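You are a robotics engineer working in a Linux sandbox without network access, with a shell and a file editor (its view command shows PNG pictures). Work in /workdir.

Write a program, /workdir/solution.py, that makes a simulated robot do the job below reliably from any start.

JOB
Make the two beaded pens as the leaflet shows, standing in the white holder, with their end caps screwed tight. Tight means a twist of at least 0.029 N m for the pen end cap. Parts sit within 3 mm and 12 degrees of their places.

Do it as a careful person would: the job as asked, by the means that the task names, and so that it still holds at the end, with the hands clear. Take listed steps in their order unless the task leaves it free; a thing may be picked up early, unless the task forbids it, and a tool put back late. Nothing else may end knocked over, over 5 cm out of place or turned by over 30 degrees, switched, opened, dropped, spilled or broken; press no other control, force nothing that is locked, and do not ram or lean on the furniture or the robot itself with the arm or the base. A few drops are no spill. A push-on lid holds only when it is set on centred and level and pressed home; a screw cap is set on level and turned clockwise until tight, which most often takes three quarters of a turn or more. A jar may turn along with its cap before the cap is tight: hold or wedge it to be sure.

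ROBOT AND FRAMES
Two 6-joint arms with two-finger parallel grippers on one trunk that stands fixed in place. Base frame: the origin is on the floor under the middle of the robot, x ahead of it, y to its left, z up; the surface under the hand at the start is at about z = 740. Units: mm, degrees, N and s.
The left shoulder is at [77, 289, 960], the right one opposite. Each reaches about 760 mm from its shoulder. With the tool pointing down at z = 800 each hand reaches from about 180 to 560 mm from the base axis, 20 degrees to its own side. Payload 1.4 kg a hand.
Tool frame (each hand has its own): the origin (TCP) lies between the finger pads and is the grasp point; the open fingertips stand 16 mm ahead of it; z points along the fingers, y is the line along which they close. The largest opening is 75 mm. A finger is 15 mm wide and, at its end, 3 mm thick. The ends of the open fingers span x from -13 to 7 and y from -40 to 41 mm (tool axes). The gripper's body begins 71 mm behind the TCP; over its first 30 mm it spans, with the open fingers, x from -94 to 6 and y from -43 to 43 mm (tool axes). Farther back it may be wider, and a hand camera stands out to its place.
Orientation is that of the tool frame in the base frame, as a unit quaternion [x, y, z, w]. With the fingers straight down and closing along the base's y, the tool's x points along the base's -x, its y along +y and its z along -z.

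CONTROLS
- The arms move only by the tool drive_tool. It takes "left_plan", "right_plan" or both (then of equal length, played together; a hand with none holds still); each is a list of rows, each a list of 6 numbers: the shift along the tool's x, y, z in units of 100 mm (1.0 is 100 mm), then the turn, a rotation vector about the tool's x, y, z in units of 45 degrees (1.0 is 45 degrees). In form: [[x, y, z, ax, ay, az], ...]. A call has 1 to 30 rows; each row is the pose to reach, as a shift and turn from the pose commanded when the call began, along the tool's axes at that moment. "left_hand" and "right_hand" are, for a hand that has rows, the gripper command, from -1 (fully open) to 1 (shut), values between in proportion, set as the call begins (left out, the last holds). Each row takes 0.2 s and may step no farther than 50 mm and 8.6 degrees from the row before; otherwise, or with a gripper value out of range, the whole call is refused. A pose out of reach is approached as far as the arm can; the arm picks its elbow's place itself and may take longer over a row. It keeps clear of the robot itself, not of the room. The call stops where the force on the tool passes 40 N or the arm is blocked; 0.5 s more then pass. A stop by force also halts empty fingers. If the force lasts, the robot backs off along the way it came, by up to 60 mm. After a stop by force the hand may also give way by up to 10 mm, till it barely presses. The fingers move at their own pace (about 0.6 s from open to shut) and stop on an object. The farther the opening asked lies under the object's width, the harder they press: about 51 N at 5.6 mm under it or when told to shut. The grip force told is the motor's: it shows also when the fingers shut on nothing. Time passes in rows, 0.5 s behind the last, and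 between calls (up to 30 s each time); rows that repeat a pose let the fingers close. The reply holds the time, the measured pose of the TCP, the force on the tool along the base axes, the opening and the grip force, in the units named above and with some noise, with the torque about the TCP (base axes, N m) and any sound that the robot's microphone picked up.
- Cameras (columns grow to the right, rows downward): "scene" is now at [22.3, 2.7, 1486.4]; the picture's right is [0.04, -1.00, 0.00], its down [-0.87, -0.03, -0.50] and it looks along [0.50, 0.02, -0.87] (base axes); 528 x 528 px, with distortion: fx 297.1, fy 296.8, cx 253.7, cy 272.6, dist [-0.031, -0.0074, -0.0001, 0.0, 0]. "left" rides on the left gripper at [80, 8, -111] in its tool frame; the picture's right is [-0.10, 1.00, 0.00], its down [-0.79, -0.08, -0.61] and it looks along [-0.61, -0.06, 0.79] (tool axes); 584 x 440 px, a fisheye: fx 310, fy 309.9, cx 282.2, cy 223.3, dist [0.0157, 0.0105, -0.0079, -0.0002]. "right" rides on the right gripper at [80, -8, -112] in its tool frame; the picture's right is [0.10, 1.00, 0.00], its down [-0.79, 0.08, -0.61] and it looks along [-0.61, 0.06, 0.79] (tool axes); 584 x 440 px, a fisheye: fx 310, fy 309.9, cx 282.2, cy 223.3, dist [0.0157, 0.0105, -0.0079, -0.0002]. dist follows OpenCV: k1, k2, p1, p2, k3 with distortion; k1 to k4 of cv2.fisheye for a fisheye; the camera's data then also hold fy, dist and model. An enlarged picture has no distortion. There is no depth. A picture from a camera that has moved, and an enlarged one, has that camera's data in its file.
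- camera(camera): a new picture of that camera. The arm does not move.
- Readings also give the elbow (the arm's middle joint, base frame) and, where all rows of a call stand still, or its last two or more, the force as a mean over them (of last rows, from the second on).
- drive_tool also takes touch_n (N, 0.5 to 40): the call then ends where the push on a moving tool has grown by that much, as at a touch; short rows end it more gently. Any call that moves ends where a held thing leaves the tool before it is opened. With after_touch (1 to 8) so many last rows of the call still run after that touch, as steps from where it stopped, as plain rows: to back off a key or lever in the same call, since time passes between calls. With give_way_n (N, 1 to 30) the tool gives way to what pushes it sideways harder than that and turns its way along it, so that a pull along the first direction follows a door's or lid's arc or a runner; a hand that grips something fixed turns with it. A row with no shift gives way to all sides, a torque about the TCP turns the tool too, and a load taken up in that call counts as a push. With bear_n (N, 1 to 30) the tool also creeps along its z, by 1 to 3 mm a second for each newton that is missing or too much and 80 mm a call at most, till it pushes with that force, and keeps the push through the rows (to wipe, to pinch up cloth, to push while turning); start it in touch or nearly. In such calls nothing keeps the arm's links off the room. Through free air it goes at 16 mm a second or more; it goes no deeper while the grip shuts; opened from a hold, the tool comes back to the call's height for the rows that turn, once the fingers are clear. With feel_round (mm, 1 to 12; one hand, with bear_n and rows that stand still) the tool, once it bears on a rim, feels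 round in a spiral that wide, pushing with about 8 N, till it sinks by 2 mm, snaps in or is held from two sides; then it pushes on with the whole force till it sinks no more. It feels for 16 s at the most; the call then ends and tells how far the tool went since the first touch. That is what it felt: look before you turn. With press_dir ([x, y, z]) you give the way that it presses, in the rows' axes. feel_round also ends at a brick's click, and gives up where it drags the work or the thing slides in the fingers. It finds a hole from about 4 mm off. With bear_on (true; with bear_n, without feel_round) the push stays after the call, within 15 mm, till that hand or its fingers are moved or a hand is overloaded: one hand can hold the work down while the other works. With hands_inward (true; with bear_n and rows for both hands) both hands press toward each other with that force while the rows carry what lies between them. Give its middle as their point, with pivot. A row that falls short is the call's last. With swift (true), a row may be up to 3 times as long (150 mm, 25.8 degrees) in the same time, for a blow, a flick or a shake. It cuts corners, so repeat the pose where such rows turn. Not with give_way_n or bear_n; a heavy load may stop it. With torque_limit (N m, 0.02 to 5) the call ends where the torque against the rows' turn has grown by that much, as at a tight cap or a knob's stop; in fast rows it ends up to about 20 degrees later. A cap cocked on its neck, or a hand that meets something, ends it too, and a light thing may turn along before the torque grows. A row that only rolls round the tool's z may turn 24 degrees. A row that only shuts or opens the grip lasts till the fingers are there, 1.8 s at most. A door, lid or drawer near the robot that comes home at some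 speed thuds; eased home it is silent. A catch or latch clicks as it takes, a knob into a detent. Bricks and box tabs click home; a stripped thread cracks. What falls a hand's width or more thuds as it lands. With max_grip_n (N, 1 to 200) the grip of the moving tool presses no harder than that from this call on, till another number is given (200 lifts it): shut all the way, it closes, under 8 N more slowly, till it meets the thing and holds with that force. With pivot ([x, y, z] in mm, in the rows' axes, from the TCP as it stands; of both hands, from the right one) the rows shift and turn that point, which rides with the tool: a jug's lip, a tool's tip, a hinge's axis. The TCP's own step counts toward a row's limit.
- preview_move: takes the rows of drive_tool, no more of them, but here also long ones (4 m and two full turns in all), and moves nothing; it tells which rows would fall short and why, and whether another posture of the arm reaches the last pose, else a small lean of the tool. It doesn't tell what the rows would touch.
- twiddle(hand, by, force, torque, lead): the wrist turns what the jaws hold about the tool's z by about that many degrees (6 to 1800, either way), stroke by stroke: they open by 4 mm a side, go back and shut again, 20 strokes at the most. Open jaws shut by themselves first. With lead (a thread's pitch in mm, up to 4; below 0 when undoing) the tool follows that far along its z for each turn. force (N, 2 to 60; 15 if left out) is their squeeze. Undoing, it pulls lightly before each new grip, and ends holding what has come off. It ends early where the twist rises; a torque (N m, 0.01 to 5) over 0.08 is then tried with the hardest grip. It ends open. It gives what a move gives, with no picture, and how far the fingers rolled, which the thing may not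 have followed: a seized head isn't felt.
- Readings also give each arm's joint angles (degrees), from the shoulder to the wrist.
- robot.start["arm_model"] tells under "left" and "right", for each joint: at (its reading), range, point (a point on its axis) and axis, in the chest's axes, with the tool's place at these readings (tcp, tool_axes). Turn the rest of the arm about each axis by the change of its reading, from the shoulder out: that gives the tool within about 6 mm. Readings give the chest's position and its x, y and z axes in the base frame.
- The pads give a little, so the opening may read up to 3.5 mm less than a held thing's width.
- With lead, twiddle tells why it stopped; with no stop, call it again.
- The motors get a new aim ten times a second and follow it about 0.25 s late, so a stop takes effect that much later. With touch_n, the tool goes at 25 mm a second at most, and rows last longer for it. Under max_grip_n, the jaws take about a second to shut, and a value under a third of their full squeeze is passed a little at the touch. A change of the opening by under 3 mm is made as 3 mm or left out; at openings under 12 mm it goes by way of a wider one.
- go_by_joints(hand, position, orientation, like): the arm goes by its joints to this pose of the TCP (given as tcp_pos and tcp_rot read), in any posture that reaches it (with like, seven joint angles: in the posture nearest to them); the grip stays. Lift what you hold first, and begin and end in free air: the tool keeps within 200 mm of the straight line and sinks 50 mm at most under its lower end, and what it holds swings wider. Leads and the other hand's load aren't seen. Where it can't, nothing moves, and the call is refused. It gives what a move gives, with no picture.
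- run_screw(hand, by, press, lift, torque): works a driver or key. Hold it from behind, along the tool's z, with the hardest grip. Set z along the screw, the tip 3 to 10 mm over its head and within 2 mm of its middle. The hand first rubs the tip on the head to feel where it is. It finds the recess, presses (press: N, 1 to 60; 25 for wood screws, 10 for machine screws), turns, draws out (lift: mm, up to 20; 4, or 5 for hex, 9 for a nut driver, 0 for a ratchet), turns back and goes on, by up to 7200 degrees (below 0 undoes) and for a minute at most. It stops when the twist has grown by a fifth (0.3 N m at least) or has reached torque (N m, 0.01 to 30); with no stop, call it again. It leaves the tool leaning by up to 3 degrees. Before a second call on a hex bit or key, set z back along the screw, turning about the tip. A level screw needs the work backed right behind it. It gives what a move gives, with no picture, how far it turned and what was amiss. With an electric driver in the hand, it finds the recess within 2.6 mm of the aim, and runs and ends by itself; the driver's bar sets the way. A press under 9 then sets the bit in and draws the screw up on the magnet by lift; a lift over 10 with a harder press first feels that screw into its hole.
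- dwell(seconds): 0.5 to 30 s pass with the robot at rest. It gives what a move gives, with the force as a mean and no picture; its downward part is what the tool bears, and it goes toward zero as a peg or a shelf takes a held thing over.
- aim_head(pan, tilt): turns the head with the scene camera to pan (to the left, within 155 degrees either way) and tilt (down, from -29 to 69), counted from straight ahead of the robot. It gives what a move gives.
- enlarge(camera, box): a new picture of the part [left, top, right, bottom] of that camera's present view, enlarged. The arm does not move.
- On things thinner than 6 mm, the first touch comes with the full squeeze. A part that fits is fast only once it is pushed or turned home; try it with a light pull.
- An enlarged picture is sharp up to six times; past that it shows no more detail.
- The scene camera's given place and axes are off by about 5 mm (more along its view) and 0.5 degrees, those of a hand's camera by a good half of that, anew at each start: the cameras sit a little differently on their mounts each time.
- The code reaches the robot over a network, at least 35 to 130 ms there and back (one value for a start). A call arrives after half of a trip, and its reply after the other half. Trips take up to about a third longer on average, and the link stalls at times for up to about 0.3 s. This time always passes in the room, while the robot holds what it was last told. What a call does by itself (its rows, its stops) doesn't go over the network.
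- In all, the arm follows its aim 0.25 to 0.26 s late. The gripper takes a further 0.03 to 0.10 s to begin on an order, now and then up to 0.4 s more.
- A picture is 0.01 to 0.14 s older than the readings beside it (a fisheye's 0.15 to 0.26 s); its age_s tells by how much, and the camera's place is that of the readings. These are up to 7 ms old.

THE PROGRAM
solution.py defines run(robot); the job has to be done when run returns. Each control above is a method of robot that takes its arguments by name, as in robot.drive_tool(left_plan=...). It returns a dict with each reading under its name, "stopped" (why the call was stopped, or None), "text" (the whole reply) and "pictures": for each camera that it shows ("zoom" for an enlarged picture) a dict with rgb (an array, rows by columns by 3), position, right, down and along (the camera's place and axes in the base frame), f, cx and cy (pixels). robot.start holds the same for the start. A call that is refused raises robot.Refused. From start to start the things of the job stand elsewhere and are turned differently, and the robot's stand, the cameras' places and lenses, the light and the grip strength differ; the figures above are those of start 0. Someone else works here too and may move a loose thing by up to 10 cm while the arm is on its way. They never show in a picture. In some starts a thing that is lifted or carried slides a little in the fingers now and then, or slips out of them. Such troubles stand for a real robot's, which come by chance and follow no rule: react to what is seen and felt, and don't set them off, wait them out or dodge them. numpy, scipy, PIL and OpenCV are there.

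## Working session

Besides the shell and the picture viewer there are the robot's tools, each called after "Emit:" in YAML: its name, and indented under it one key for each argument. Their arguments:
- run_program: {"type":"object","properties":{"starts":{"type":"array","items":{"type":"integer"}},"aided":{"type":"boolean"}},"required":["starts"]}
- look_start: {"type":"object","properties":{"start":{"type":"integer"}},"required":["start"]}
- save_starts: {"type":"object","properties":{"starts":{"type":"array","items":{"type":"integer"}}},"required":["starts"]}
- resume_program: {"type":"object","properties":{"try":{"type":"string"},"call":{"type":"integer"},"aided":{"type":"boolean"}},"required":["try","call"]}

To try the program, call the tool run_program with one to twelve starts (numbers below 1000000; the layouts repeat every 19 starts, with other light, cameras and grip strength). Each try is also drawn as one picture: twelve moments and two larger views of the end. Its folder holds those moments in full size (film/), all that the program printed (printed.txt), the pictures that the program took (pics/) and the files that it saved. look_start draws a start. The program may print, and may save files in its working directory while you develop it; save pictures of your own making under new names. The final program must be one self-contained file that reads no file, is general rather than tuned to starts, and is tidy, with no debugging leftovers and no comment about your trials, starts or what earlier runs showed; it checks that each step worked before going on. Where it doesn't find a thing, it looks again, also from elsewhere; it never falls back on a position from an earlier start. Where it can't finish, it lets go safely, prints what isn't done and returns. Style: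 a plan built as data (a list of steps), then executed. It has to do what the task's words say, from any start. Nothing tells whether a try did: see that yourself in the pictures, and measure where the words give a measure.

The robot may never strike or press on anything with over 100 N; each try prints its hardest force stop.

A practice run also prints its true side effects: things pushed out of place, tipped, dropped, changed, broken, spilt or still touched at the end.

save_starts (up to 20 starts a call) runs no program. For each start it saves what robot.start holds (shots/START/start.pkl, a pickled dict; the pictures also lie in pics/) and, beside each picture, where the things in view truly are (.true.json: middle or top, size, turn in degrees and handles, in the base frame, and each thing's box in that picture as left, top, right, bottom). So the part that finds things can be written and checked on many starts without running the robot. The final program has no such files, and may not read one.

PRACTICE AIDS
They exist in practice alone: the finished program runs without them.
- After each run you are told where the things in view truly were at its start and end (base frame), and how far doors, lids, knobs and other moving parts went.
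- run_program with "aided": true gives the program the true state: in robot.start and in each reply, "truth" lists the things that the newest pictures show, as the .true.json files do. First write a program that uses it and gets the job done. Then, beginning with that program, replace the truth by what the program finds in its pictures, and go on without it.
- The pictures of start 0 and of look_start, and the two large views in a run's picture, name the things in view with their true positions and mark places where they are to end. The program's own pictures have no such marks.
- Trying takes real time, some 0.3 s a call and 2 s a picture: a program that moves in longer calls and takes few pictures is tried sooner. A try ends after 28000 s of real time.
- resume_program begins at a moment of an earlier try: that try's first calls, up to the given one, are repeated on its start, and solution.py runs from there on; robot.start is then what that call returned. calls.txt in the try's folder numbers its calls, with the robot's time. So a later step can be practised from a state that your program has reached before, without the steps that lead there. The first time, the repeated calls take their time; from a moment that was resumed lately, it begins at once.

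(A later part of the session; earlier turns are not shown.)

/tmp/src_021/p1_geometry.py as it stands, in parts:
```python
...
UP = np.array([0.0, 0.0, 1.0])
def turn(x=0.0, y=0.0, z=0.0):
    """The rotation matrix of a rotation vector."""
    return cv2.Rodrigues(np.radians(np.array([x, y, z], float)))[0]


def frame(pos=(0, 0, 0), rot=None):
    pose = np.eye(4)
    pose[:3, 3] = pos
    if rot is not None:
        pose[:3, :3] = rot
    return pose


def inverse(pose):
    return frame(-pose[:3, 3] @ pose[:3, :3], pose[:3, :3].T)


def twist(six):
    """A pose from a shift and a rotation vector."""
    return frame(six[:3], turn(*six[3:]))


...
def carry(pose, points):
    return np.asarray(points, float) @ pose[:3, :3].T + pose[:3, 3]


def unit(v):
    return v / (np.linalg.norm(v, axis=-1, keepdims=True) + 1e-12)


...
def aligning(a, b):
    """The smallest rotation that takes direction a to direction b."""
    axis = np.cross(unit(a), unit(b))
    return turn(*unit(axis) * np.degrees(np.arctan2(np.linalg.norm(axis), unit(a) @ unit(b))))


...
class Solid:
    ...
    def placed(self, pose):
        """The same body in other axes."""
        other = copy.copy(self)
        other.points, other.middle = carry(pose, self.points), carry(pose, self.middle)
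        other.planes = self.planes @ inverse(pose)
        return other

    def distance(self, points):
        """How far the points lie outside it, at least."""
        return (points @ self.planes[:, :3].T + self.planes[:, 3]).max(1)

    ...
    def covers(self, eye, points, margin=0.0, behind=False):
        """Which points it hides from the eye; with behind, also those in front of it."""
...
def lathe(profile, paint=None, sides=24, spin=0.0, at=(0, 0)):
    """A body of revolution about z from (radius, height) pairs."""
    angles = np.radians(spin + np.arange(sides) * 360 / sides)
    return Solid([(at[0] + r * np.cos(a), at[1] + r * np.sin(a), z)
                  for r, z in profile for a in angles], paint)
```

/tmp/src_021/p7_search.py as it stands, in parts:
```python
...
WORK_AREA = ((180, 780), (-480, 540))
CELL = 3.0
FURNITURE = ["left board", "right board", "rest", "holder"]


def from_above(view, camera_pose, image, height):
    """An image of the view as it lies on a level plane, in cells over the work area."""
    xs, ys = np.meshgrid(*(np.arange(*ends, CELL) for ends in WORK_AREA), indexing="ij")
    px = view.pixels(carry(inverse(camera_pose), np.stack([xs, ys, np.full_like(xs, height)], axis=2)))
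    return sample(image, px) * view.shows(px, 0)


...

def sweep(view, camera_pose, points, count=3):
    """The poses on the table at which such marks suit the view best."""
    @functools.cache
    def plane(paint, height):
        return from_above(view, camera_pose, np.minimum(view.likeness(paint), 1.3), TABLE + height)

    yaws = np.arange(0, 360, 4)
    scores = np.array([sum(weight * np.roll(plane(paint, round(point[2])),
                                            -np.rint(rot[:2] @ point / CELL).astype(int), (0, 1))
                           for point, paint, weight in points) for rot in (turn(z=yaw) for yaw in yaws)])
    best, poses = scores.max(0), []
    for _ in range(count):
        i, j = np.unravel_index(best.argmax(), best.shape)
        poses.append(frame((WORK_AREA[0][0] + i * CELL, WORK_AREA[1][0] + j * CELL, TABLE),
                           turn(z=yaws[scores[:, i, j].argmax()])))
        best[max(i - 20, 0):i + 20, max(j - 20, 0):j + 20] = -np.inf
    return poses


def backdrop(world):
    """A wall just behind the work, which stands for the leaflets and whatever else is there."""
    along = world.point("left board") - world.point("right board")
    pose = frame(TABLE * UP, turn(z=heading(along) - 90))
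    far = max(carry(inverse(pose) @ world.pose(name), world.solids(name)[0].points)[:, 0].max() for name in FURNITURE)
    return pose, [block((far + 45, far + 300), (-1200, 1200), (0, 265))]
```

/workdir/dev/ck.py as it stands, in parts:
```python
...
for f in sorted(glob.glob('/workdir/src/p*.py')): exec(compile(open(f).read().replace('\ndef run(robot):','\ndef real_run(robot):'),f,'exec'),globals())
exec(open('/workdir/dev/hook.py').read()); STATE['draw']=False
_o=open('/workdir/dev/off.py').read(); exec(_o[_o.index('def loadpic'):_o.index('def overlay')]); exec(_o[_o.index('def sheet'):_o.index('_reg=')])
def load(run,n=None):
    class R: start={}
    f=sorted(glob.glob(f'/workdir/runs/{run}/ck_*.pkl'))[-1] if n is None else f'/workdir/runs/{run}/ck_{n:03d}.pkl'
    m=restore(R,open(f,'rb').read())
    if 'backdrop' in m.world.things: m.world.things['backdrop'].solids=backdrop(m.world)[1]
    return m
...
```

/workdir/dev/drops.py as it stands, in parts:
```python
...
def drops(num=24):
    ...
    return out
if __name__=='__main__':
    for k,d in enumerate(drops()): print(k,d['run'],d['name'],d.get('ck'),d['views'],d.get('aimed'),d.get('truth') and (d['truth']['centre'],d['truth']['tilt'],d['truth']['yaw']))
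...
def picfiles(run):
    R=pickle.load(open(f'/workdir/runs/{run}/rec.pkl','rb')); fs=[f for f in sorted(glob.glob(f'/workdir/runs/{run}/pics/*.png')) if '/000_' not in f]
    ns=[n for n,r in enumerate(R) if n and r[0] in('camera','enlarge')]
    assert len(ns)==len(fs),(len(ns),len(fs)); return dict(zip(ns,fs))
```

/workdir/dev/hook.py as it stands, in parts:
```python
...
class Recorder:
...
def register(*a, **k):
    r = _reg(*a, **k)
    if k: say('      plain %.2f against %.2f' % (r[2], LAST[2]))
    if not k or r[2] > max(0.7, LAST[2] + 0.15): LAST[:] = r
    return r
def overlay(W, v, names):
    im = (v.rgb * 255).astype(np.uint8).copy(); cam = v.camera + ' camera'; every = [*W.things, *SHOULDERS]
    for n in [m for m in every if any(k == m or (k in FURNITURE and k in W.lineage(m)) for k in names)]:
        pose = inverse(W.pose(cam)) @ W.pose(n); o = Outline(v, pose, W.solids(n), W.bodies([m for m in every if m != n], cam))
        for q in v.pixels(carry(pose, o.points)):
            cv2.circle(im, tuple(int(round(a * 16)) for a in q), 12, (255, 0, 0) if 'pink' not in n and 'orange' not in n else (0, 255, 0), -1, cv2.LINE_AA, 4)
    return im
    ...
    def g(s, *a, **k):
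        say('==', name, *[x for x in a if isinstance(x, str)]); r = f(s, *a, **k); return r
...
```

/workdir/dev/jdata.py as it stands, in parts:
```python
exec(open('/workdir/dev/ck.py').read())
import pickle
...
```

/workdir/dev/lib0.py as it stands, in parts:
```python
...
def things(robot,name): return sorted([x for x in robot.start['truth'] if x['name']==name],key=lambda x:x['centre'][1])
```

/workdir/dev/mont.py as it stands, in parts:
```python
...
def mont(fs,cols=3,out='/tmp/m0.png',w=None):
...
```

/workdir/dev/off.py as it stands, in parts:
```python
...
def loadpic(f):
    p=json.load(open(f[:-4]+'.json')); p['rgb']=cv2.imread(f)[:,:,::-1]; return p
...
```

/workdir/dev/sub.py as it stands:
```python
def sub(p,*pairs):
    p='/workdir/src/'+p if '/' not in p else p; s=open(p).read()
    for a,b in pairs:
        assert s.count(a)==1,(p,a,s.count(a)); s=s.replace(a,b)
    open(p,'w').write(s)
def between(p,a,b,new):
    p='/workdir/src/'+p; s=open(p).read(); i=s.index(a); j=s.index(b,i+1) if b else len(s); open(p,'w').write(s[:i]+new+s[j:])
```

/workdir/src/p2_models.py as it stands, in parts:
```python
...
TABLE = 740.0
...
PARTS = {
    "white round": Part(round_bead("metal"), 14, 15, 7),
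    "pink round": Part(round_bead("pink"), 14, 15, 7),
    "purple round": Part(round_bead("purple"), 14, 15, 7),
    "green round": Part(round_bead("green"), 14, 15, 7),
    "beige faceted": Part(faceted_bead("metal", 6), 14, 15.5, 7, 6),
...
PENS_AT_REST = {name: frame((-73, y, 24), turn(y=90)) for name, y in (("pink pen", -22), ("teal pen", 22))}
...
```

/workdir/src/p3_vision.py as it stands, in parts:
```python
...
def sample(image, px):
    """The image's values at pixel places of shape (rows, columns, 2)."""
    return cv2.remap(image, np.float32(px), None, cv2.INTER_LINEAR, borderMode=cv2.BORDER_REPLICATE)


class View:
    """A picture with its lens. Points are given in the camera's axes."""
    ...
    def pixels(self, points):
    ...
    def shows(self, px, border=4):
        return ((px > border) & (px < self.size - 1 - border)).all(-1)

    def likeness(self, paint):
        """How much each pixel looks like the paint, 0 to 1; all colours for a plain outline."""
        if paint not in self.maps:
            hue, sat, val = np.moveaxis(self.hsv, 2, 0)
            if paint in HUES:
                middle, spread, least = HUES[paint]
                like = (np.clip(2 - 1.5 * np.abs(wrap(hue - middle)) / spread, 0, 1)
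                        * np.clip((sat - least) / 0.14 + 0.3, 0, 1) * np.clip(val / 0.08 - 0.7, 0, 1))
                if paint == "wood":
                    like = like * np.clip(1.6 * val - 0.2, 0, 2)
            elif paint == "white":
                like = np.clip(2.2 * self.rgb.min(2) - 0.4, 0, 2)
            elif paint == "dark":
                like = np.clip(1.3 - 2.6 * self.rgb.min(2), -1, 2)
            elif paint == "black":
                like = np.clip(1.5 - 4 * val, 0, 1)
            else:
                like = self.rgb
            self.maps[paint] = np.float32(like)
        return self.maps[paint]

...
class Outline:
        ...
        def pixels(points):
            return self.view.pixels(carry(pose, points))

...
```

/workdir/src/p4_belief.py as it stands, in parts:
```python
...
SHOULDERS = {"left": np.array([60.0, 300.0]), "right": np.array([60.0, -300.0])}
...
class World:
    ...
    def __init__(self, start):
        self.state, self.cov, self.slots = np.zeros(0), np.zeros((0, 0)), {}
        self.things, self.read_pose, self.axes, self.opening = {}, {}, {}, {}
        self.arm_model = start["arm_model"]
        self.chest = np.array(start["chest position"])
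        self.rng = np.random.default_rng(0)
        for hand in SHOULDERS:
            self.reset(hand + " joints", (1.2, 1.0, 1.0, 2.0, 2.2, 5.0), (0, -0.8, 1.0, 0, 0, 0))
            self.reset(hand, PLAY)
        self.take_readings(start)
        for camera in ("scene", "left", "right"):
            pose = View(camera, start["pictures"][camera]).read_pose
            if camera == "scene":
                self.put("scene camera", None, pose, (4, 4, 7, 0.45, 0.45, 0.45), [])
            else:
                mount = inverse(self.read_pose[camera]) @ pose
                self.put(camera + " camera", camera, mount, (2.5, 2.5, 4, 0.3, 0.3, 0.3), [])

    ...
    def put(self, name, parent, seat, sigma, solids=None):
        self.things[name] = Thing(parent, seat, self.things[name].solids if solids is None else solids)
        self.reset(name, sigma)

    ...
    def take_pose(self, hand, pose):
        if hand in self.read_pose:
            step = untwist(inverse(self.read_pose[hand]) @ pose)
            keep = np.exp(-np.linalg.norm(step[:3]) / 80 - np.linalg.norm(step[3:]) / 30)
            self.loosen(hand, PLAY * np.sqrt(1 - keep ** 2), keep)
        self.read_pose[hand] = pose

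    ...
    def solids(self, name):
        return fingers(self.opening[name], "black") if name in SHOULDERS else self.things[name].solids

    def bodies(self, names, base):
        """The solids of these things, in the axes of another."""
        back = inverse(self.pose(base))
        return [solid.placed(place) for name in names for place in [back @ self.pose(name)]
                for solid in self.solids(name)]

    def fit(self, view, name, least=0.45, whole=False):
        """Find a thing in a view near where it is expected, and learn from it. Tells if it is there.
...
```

View /tmp/m0.png

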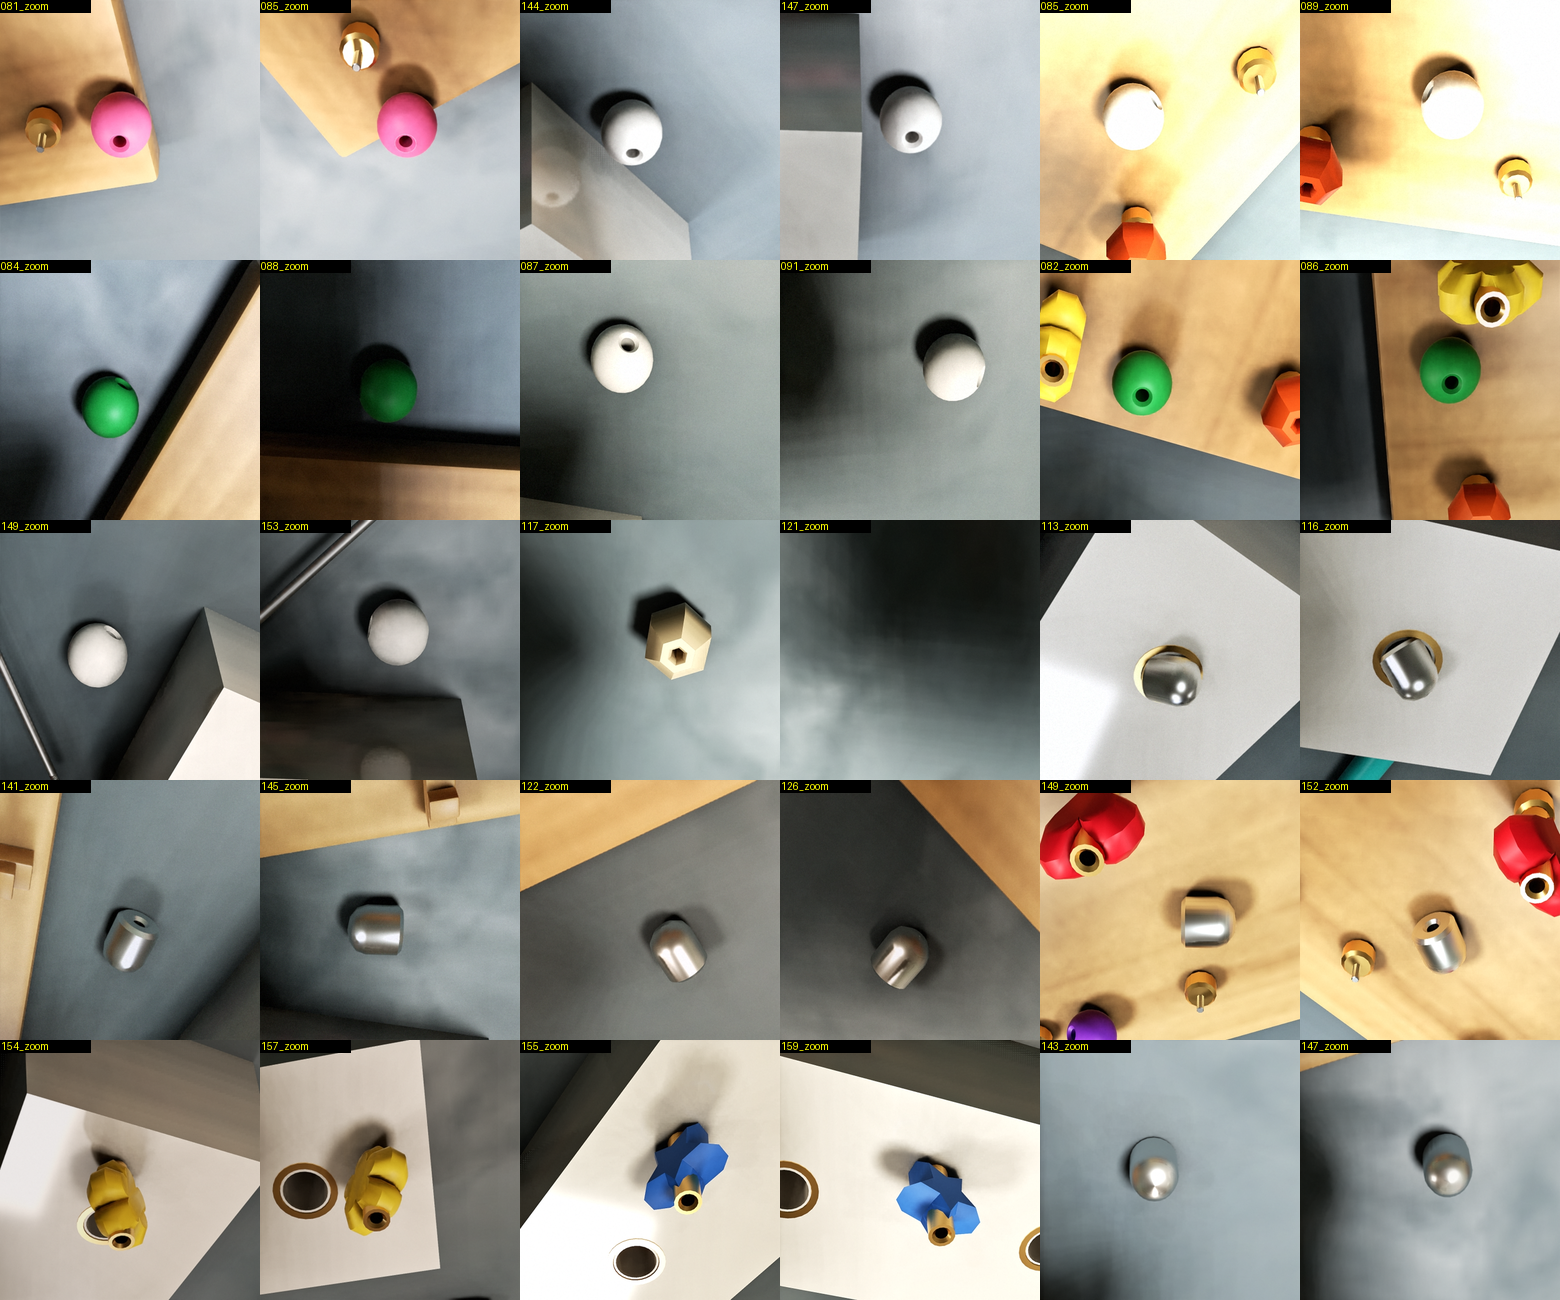

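```bash
cd /workdir; cat /tmp/dry.txt; python3 - <<'E'
exec(open('dev/sub.py').read())
between('p7_search.py','def sweep(','def backdrop(','''def sweep(view, camera_pose, points, count=3, apart=60, near=None):
    """The poses on the table at which such marks suit the view best; near keeps them within a move of a point."""
    @functools.cache
    def plane(paint, height):
        return from_above(view, camera_pose, np.minimum(view.likeness(paint), 1.3), TABLE + height)

    yaws = np.arange(0, 360, 4)
    scores = np.array([sum(weight * np.roll(plane(paint, round(point[2])),
                                            -np.rint(rot[:2] @ point / CELL).astype(int), (0, 1))
                           for point, paint, weight in points) for rot in (turn(z=yaw) for yaw in yaws)])
    best, poses = scores.max(0), []
    if near is not None:
        best[np.linalg.norm(CELLS - near[:2], axis=2) > 140] = -np.inf
    for _ in range(count):
        i, j = np.unravel_index(best.argmax(), best.shape)
        poses.append(frame((*CELLS[i, j], TABLE), turn(z=yaws[scores[:, i, j].argmax()])))
        best[np.linalg.norm(CELLS - CELLS[i, j], axis=2) < apart] = -np.inf
    return poses


def loose_marks(name):
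    """Marks for a pen's barrel along x, or for a part, that lies on the table."""
    def ring(radius, paint, weight):
        return [(turn(z=yaw) @ (radius, 0, 7), paint, weight / 12) for yaw in range(0, 360, 30)]

    if name in PENS_AT_REST:
        return [(np.array([x, y, 7]), name.split()[0], 2 if y == 0 else -1) for x in range(-28, 29, 7) for y in (-15, 0, 15)]
    paint = PARTS[name].solids[0].paint
    return ring(5.5, "edge", 1) + ring(15, "edge", -0.6) if paint == "metal" else ring(3, paint, 1) + ring(18, paint, -1)


def loose_places(world, view, name):
    """Where a view suggests a loose pen or part, best first, leaving out what is known to be something else."""
    camera_pose = world.pose(view.camera + " camera")
    bodies = world.bodies([other for other in [*world.things, *SHOULDERS] if other != name], None)
    supports = [world.bodies([other], None)[1] for other in FURNITURE]
    for pose in sweep(view, camera_pose, loose_marks(name), 40, 12):
        ray = np.linspace(camera_pose[:3, 3], pose[:3, 3] + 7 * UP, 900)
        touches = np.min([solid.distance(ray) for solid in supports], axis=0) < 7
        place = ray[touches.argmax() if touches.any() else -1]
        if not any(solid.covers(ray[0], place[None], 2 * (solid.radius < 20), behind=solid.radius < 20)[0] for solid in bodies):
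            yield frame(place, pose[:3, :3])


def resting_poses(name, place):
    """The poses in which a pen or a part may rest with its bulk at a place."""
    if name in PENS_AT_REST:
        turns = [place[:3, :3] @ turn(z=yaw) @ turn(y=90) for yaw in (0, 180)]
    elif PARTS[name].solids[0].paint and name.endswith("round"):
        turns = [np.eye(3)]
    else:
        turns = [turn(z=yaw) @ turn(x=tilt) for tilt in (0, 48, 90) for yaw in range(0, 360, 30)]
    return [frame(place[:3, 3] - rot @ bulk(name), rot) for rot in turns]


def bulk(name):
    """The middle of a part, or of a pen's barrel, in its own axes."""
    return (PARTS[name].height / 2 if name in PARTS else 44) * UP


def bore_evidence(view, middle, axes):
    """For each of these axes through a round bead, how much darker than round about its mouth looks. In camera axes."""
    facing = axes @ unit(-middle)
    ends = axes * np.sign(facing)[:, None]
    side = unit(np.cross(ends, middle))
    shade = cv2.GaussianBlur(np.log(view.hsv[..., 2] + 0.04), (0, 0), 0.4 * view.focal[0] / np.linalg.norm(middle))
    around = [6.6 * ends + 3.5 * (np.cos(a) * side + np.sin(a) * np.cross(ends, side)) for a in np.arange(8) * np.pi / 4]
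    mouth, *ring = sample(shade, view.pixels(middle + np.array([6.3 * ends, *around])))
    return np.clip(np.sort(ring, axis=0)[1] - mouth - 0.1, -0.3, 2) * np.clip(3 * np.abs(facing) - 0.9, 0, 1)


''')
sub('p7_search.py',('''    xs, ys = np.meshgrid(*(np.arange(*ends, CELL) for ends in WORK_AREA), indexing="ij")
    px = view.pixels(carry(inverse(camera_pose), np.stack([xs, ys, np.full_like(xs, height)], axis=2)))
''','''    px = view.pixels(carry(inverse(camera_pose), np.pad(CELLS, ((0, 0), (0, 0), (0, 1)), constant_values=height)))
'''),("CELL = 3.0\n",'CELL = 3.0\nCELLS = np.stack(np.meshgrid(*(np.arange(*ends, CELL) for ends in WORK_AREA), indexing="ij"), axis=2)\n'))
sub('p3_vision.py',('''            else:
                like = self.rgb
''','''            elif paint == "edge":
                slopes = np.gradient(cv2.GaussianBlur(np.sqrt(self.rgb), (0, 0), 1), axis=(0, 1))
                like = cv2.GaussianBlur(np.tanh(np.linalg.norm(slopes, axis=(0, 3)) / 0.04), (0, 0), 2.5)
            else:
                like = self.rgb
'''))
sub('p4_belief.py',('''        """The solids of these things, in the axes of another."""
        back = inverse(self.pose(base))
''','''        """The solids of these things, in the axes of another or of the room."""
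        back = inverse(self.pose(base)) if base else np.eye(4)
'''))
E
cat > dev/t8.py <<'E'
exec(open('/workdir/dev/ck.py').read()); sys.path.insert(0,'/workdir/dev')
from drops import *
D=drops()
def V(d,n,cam): return View(cam,loadpic(picfiles(d['run'])[n]))
def prep(d,n):
    m=load(d['run'],n); W=m.world
    for e in D:
        if e['run']==d['run'] and e is not d and e.get('ck',999)<d['ck']:
            if e.get('truth'):
                c=np.array(e['truth']['centre']); W.put(e['name'],None,frame(c),np.zeros(6),[lathe([(11,-11),(11,11)])] if 'pen' not in e['name'] else [])
    return m
def setview(W,v):
    if v.camera in SHOULDERS: W.take_pose(v.camera, v.read_pose @ inverse(W.things[v.camera + " camera"].seat))
    else: W.things['scene camera'].seat=v.read_pose
def camof(d,n): return picfiles(d['run'])[n].split('_')[-1][:-4]
if __name__=='__main__':
  for k,d in enumerate(D):
    if not d.get('truth'): continue
    c=np.array(d['truth']['centre']); out=[]
    for ck,n,cam in [(d['ck'],d['ck']+1,'scene'),(d['ck'],d['ck']+3,'scene')]+[(v,v+1,camof(d,v+1)) for v in d['views']]:
        W=prep(d,ck).world; v=V(d,n,cam); setview(W,v)
        if not v.shows(v.pixels(carry(inverse(W.pose(cam+' camera')),c)),15): out.append('   -    '); continue
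        P=list(loose_places(W,v,d['name'])); e=[np.linalg.norm(p[:3,3]-c) for p in P]
        ok=[i for i,x in enumerate(e) if x<(50 if 'pen' in d['name'] else 22)]
        out.append('%2d(%4.1f)'%(ok[0],e[ok[0]]) if ok else '  MISS  ')
    print(k,'%-15s'%d['name'],*out,c,d['truth']['tilt'])
E
time python3 dev/t8.py
```

```text
0 margin 2 calls 289 pics 162 sim 551 cpu 17  []
1 margin 7 calls 268 pics 156 sim 531 cpu 15  []
2 margin 6 calls 300 pics 162 sim 553 cpu 19  []
3 margin 6 calls 282 pics 156 sim 548 cpu 15  []
4 margin 3 calls 282 pics 156 sim 547 cpu 14  [('screw teal pen', 33)]
5 margin 3 calls 281 pics 157 sim 539 cpu 20  [('screw teal pen', 42)]
6 margin 2 calls 290 pics 164 sim 558 cpu 19  [('screw teal pen', 107)]
7 margin 3 calls 295 pics 159 sim 558 cpu 14  [('screw teal pen', 56)]
8 margin 2 calls 296 pics 159 sim 566 cpu 16  []
9 margin 12 calls 276 pics 158 sim 550 cpu 15  [('the blue star', 26)]
10 margin 12 calls 272 pics 163 sim 537 cpu 16  [('screw teal pen', 39)]
11 margin 3 calls 293 pics 161 sim 553 cpu 17  []
12 margin 7 calls 294 pics 160 sim 556 cpu 17  []
13 margin 6 calls 296 pics 162 sim 568 cpu 16  [('screw teal pen', 33)]
14 margin 4 calls 292 pics 161 sim 554 cpu 15  []
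15 margin 6 calls 263 pics 155 sim 550 cpu 16  []
16 margin 11 calls 297 pics 165 sim 573 cpu 14  []
17 margin 6 calls 280 pics 158 sim 545 cpu 15  []
18 margin 1 calls 278 pics 157 sim 550 cpu 15  [('screw teal pen', 23)]
0 pink pen         0(28.2)  0(28.2)  0(34.9)   MISS   [587.  55. 746.] 90
1 green round      0( 3.1)    -        -      0( 4.8) [446. 217. 763.] 0
3 yellow flower    0( 6.8)  0( 7.1)  0( 8.1)  0( 8.9) [475.  98. 792.] 0
5 pink pen         0(34.4)  0(34.4)  0(36.6)  0(35.4) [379. 170. 758.] 79
6 pink round       3( 4.8)  0( 7.9)  0( 7.9)  0( 8.0) [508. -79. 763.] 180
7 left cap          MISS    0(10.2)   MISS   24( 9.7) [495. 287. 763.] 0
8 white round       MISS     MISS   11( 6.1)  0(12.2) [552. 185. 747.] 0
9 teal pen         0(24.7)  0(26.7)  0(16.7)  0(19.3) [605.  84. 746.] 90
10 green round      0( 5.4)    -        -       MISS   [467. 294. 763.] 0
11 right cap         MISS     MISS     MISS     MISS   [498. 118. 783.] 54
12 left cap          MISS    1( 4.6)  4( 4.2)  1( 4.6) [431. 124. 746.] 90
13 pink pen         0(26.4)  0(28.3)  0(27.3)  0(28.9) [502. 189. 746.] 90
14 purple round     0( 8.8)  0( 2.9)  0( 5.6)  0( 6.4) [ 431. -203.  763.] 0
15 right cap         MISS    0( 3.3)  0( 8.6)  0(10.0) [ 457. -147.  746.] 90
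16 blue star        0( 6.4)  0( 6.4)  0( 8.8)  0(13.3) [504.  52. 792.] 0
17 teal pen         0(32.6)  0(33.7)  0(39.2)  0(45.1) [465. -48. 750.] 96
18 white round       MISS    0(14.5) 10(19.1)  0(16.9) [500. 165. 763.] 90
19 orange faceted   0( 8.1)    -        -      0( 9.4) [515. -13. 787.] 180
20 left cap          MISS    6(19.9)  6( 9.7)  2(13.3) [490. 114. 763.] 0
21 teal pen         0(42.0)  0(28.0)  0(26.0)  0(43.1) [395. 156. 761.] 98
22 green round      0( 5.0)  0( 6.3)  0( 7.8)  0( 6.1) [432. 308. 747.] 90
23 orange faceted   0( 5.1)    -        -       MISS   [520. 182. 747.] 0
24 right cap         MISS     MISS     MISS     MISS   [498. 117. 783.] 44
25 teal pen         0(33.9)    -      0(44.3)    -     [541.  23. 786.] 90
26 purple round     0( 6.8)  0( 5.9)  0( 8.4)  0( 8.2) [ 515. -241.  763.] 64
27 left cap          MISS      -        -       MISS   [472. 298. 763.] 0
28 right cap         MISS    0( 7.0)  1( 9.6)  1( 7.0) [ 491. -195.  762.] 90
29 purple round     0( 2.4)    -      0( 3.0)    -     [420. -58. 763.] 0
30 right cap         MISS     MISS     MISS     MISS   [436. -50. 763.] 0
31 pink pen         0(33.4)  0(33.4)  0(37.4)  0(33.4) [451. -18. 759.] 78
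32 white round       MISS    0(17.1)  0(20.2)  0(17.1) [545. 169. 747.] 64
33 beige faceted    0(12.6)  0(12.6)  0( 9.8)   MISS   [ 369. -106.  747.] 180
34 pink pen         0(27.3)  0(30.5)  0(22.5)  0(24.4) [309.  61. 743.] 105
35 green round      0( 7.1)    -        -      0( 9.0) [448. 238. 763.] 0
36 right cap         MISS    0( 6.0)  0( 5.7)   MISS   [ 497. -211.  762.] 90
37 left cap          MISS    0( 9.0)  0( 6.0)  0( 6.7) [465.  93. 747.] 0
38 teal pen         0(39.6)    -        -      2(39.8) [370. 134. 746.] 90
39 green round      0( 5.3)  0( 7.8)  0( 9.5)  0( 9.5) [417. 204. 763.] 0
40 right cap         MISS    2(21.3)   MISS     MISS   [471.  47. 747.] 0
41 white round       MISS    3(14.3) 18( 8.0)   MISS   [413. 114. 747.] 90
real	0m31.602s
user	0m31.542s
sys	0m0.200s
```

```bash
cd /workdir; python3 - <<'E'
exec(open('dev/sub.py').read())
between('p7_search.py','def resting_poses(','def bore_evidence(','''def bulk(name):
    """The middle of a part, or of a pen's barrel, in its own axes."""
    return (PARTS[name].height / 2 if name in PARTS else 44) * UP


def resting_poses(name, place, step):
    """Poses of its bulk in which a pen or a part may rest at a place, about step degrees apart."""
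    if name in PENS_AT_REST:
        return [place @ frame(rot=turn(z=yaw) @ turn(y=90)) for yaw in (0, 180)]
    turns = [turn(z=yaw) @ turn(x=tilt) for tilt in (0, 48, 90) for yaw in range(0, 360, step)]
    return [frame(place[:3, 3], rot) for rot in turns[:1 if name.endswith("round") else None]]


def refined(world, view, name, guesses):
    """Fit (score, pose of its bulk) guesses about a loose thing to a view, and add to their scores; best first."""
    camera = view.camera + " camera"
    back, solids = inverse(world.pose(camera)), [solid.placed(frame(-bulk(name))) for solid in world.solids(name)]
    screens = world.bodies([other for other in [*world.things, *SHOULDERS] if other != name], camera)
    cov, better = np.diag(np.square((3.5, 3.5, 3.5, 10, 10, 10.0))), []
    for score, pose in guesses:
        delta, _, found = register(view, back @ pose, cov, solids, screens, world.rng)
        better.append((score + found, pose @ twist(delta)))
    return sorted(better, key=lambda guess: -guess[0])


''')
E
cat > dev/t9.py <<'E'
exec(open('/workdir/dev/t8.py').read().split("if __name__")[0])
AX=unit(np.random.default_rng(0).standard_normal((3000,3))); ims=[]
for k in map(int,sys.argv[1:]):
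    d=D[k]; name=d['name']; c=np.array(d['truth']['centre']); t0=time.time()
    W=prep(d,d['ck']).world; v=V(d,d['ck']+3,'scene'); setview(W,v)
    P=list(itertools.islice(loose_places(W,v,name),8 if name in PARTS and PARTS[name].solids[0].paint=='metal' else 2))
    S=[refined(W,v,name,[(0,p) for p in resting_poses(name,pl,120)])[0] for pl in P]
    e=[np.linalg.norm(p[:3,3]-c) for s,p in S]; lim=50 if 'pen' in name else 22
    line='%d %-14s '%(k,name)+' '.join('%.2f%s'%(s,'*'*(x<lim)) for (s,p),x in zip(S,e))
    good=[g for g,x in zip(S,e) if x<lim]
    if not good: print(line); continue
    best=max(good,key=lambda g:g[0])[1]
    G=[(0,p) for p in resting_poses(name,best,30)] if name in PARTS else [(0,best)]; ev=0
    for j,n in enumerate(d['views']):
        W=prep(d,n).world; cam=camof(d,n+1); v0=V(d,n+1,cam); setview(W,v0); W.fit(v0,cam)
        for f in FURNITURE:
            if np.linalg.norm((W.point(f)-c)[:2])<130: W.fit(v0,f,whole=True)
        v=V(d,n+2,cam); setview(W,v); s0=G[0][0]; G=refined(W,v,name,G)[:10]; line+=' | %.2f'%(G[0][0]-s0); pose=G[0][1]
        if name.endswith('round'):
            C=W.pose(cam+' camera'); ev=ev+bore_evidence(v,carry(inverse(C),pose[:3,3]),AX@C[:3,:3]); a=AX[ev.argmax()]; pose=frame(pose[:3,3],aligning(UP,a*np.sign(a[2]))); line+=' ev %.2f'%ev.max()
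        W.put(name,None,pose@frame(-bulk(name)),np.zeros(6)); im=overlay(W,v,[name]); q=v.pixels(carry(inverse(W.pose(cam+' camera')),np.array(W.point(name,[(0,0,0),(0,0,PARTS[name].height if name in PARTS else 152)]))))
        cv2.line(im,tuple(q[0].astype(int)),tuple(q[1].astype(int)),(0,255,255),1); cv2.circle(im,tuple(q[1].astype(int)),4,(0,255,255),1)
        h=im.shape[0]//2; mid=q.mean(0).astype(int); r=130 if name in PARTS else h-1; mid=np.clip(mid,r,np.array(im.shape[1::-1])-r); im=im[mid[1]-r:mid[1]+r,mid[0]-r:mid[0]+r]
        cv2.imwrite('/tmp/d_%02d_%d.png'%(k,j),cv2.resize(im,(260,260),interpolation=cv2.INTER_AREA)[:,:,::-1])
    print(line,'tilt %.0f true %d'%(np.degrees(np.arccos(pose[2,2])),d['truth']['tilt']),'dz %.1f'%(W.point(name,(PARTS[name].height/2 if name in PARTS else 76)*UP)[2]-c[2]),'%.0fs'%(time.time()-t0),flush=True)
E
rm -f /tmp/d_*; (python3 dev/t9.py 0 3 5 6 7 8 9 12 13 15 16 17 18 > /tmp/o1 2>&1 & python3 dev/t9.py 20 21 22 28 31 32 34 36 37 39 40 41 > /tmp/o2 2>&1; wait); cat /tmp/o1 /tmp/o2
```

```text
Traceback (most recent call last):
  File "/workdir/dev/t9.py", line 9, in <module>
    line='%d %-14s '%(k,name)+' '.join('%.2f%s'%(s,'*'*(x<lim)) for (s,p),x in zip(S,e))
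                              ~~~~~~~~^^^^^^^^^^^^^^^^^^^^^^^^^^^^^^^^^^^^^^^^^^^^^^^^^^
  File "/workdir/dev/t9.py", line 9, in <genexpr>
    line='%d %-14s '%(k,name)+' '.join('%.2f%s'%(s,'*'*(x<lim)) for (s,p),x in zip(S,e))
                                                   ~~~^^~~~~~~
TypeError: can't multiply sequence by non-int of type 'numpy.bool'
Traceback (most recent call last):
  File "/workdir/dev/t9.py", line 9, in <module>
    line='%d %-14s '%(k,name)+' '.join('%.2f%s'%(s,'*'*(x<lim)) for (s,p),x in zip(S,e))
                              ~~~~~~~~^^^^^^^^^^^^^^^^^^^^^^^^^^^^^^^^^^^^^^^^^^^^^^^^^^
  File "/workdir/dev/t9.py", line 9, in <genexpr>
    line='%d %-14s '%(k,name)+' '.join('%.2f%s'%(s,'*'*(x<lim)) for (s,p),x in zip(S,e))
                                                   ~~~^^~~~~~~
TypeError: can't multiply sequence by non-int of type 'numpy.bool'
```

```bash
cd /workdir; sed -i "s/'\*'\*(x<lim)/'*'*int(x<lim)/" dev/t9.py; cat > dev/t9.sh <<'E'
rm -f /tmp/d_*; export OMP_NUM_THREADS=1; (python3 dev/t9.py 0 3 5 6 7 8 9 12 13 15 16 17 18 > /tmp/o1 2>&1 & python3 dev/t9.py 20 21 22 28 31 32 34 36 37 39 40 41 > /tmp/o2 2>&1; wait); cat /tmp/o1 /tmp/o2
python3 -c "
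import sys,glob; sys.path.insert(0,'dev'); from mont import mont
mont(sorted(glob.glob('/tmp/d_*.png')),8,w=200)"
E
bash dev/t9.sh
```

```text
0 pink pen       0.85* 0.40* | 0.85 | 0.85 tilt 92 true 90 dz 0.1 1s
3 yellow flower  0.80* 0.84* | 0.86 | 0.98 tilt 3 true 0 dz -3.9 3s
5 pink pen       0.87* 0.71* | 0.78 | 0.79 tilt 79 true 79 dz 1.1 1s
6 pink round     0.93* 0.98* | 0.98 ev 1.06 | 1.00 ev 1.94 tilt 7 true 180 dz 0.6 1s
7 left cap       0.83* 0.83 0.65 0.76 0.76 0.71 0.67 0.65 | 0.95 | 0.91 tilt 2 true 0 dz 0.3 4s
8 white round    0.37 0.45 0.67 0.66 0.58 0.35 0.47 0.46
9 teal pen       0.90* 0.95* | 1.00 | 0.95 tilt 91 true 90 dz 1.4 1s
12 left cap       0.61 0.74* 0.61 0.61 0.80 0.53 0.81 0.72 | 0.81 | 0.88 tilt 111 true 90 dz -0.2 4s
13 pink pen       0.82* 0.84* | 0.46 | 0.59 tilt 50 true 90 dz 21.1 1s
15 right cap      0.82* 0.63 0.58 0.68 0.57 0.57 0.64 0.51 | 0.92 | 0.94 tilt 94 true 90 dz -0.4 4s
16 blue star      0.85* 0.89* | 0.87 | 0.98 tilt 1 true 0 dz 0.6 3s
17 teal pen       0.90* 0.81* | 0.73 | 0.87 tilt 101 true 96 dz -5.0 1s
18 white round    0.91* 0.62 0.64 0.64 0.25 0.44 0.41 0.45 | 0.93 ev 0.00 | 1.00 ev 0.00 tilt 62 true 90 dz 1.6 1s
20 left cap       0.56 0.63 0.70 0.78 0.67 0.55 0.62* 0.56 | 0.65 | 0.69 tilt 89 true 0 dz -0.9 4s
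21 teal pen       0.80* 0.79* | 0.81 | 0.75 tilt 101 true 98 dz -12.2 1s
22 green round    0.98* 0.98* | 1.00 ev 0.03 | 0.76 ev 0.03 tilt 87 true 90 dz 0.6 1s
28 right cap      0.82* 0.64 0.55 0.55 0.64 0.57 0.57 0.61 | 0.95 | 0.90 tilt 81 true 90 dz 0.6 4s
31 pink pen       0.90* 0.85* | 0.84 | 0.79 tilt 73 true 78 dz 0.8 1s
32 white round    0.82* 0.58 0.64 0.42 0.59 0.59 0.46 0.55 | 0.96 ev 2.00 | 0.97 ev 2.00 tilt 58 true 64 dz 0.9 1s
34 pink pen       0.85* 0.83* | 0.86 | 0.68 tilt 94 true 105 dz 6.9 1s
36 right cap      0.81* 0.65 0.89 0.72 0.77 0.81 0.69 0.73 | 0.87 | 0.82 tilt 3 true 90 dz -1.9 4s
37 left cap       0.93* 0.68 0.51 0.74 0.71 0.75 0.81 0.62 | 1.00 | 0.98 tilt 2 true 0 dz 1.6 4s
39 green round    0.92* 0.98* | 0.94 ev 2.00 | 0.92 ev 4.00 tilt 4 true 0 dz -0.1 1s
40 right cap      0.69 0.72 1.00* 0.76 0.79 0.64 0.84 0.71 | 0.81 | 0.71 tilt 27 true 0 dz 11.8 4s
41 white round    0.37 0.29 0.40 0.84* 0.54 0.55 0.44 0.55 | 1.00 ev 0.00 | 1.00 ev 0.00 tilt 83 true 90 dz 1.3 1s
```

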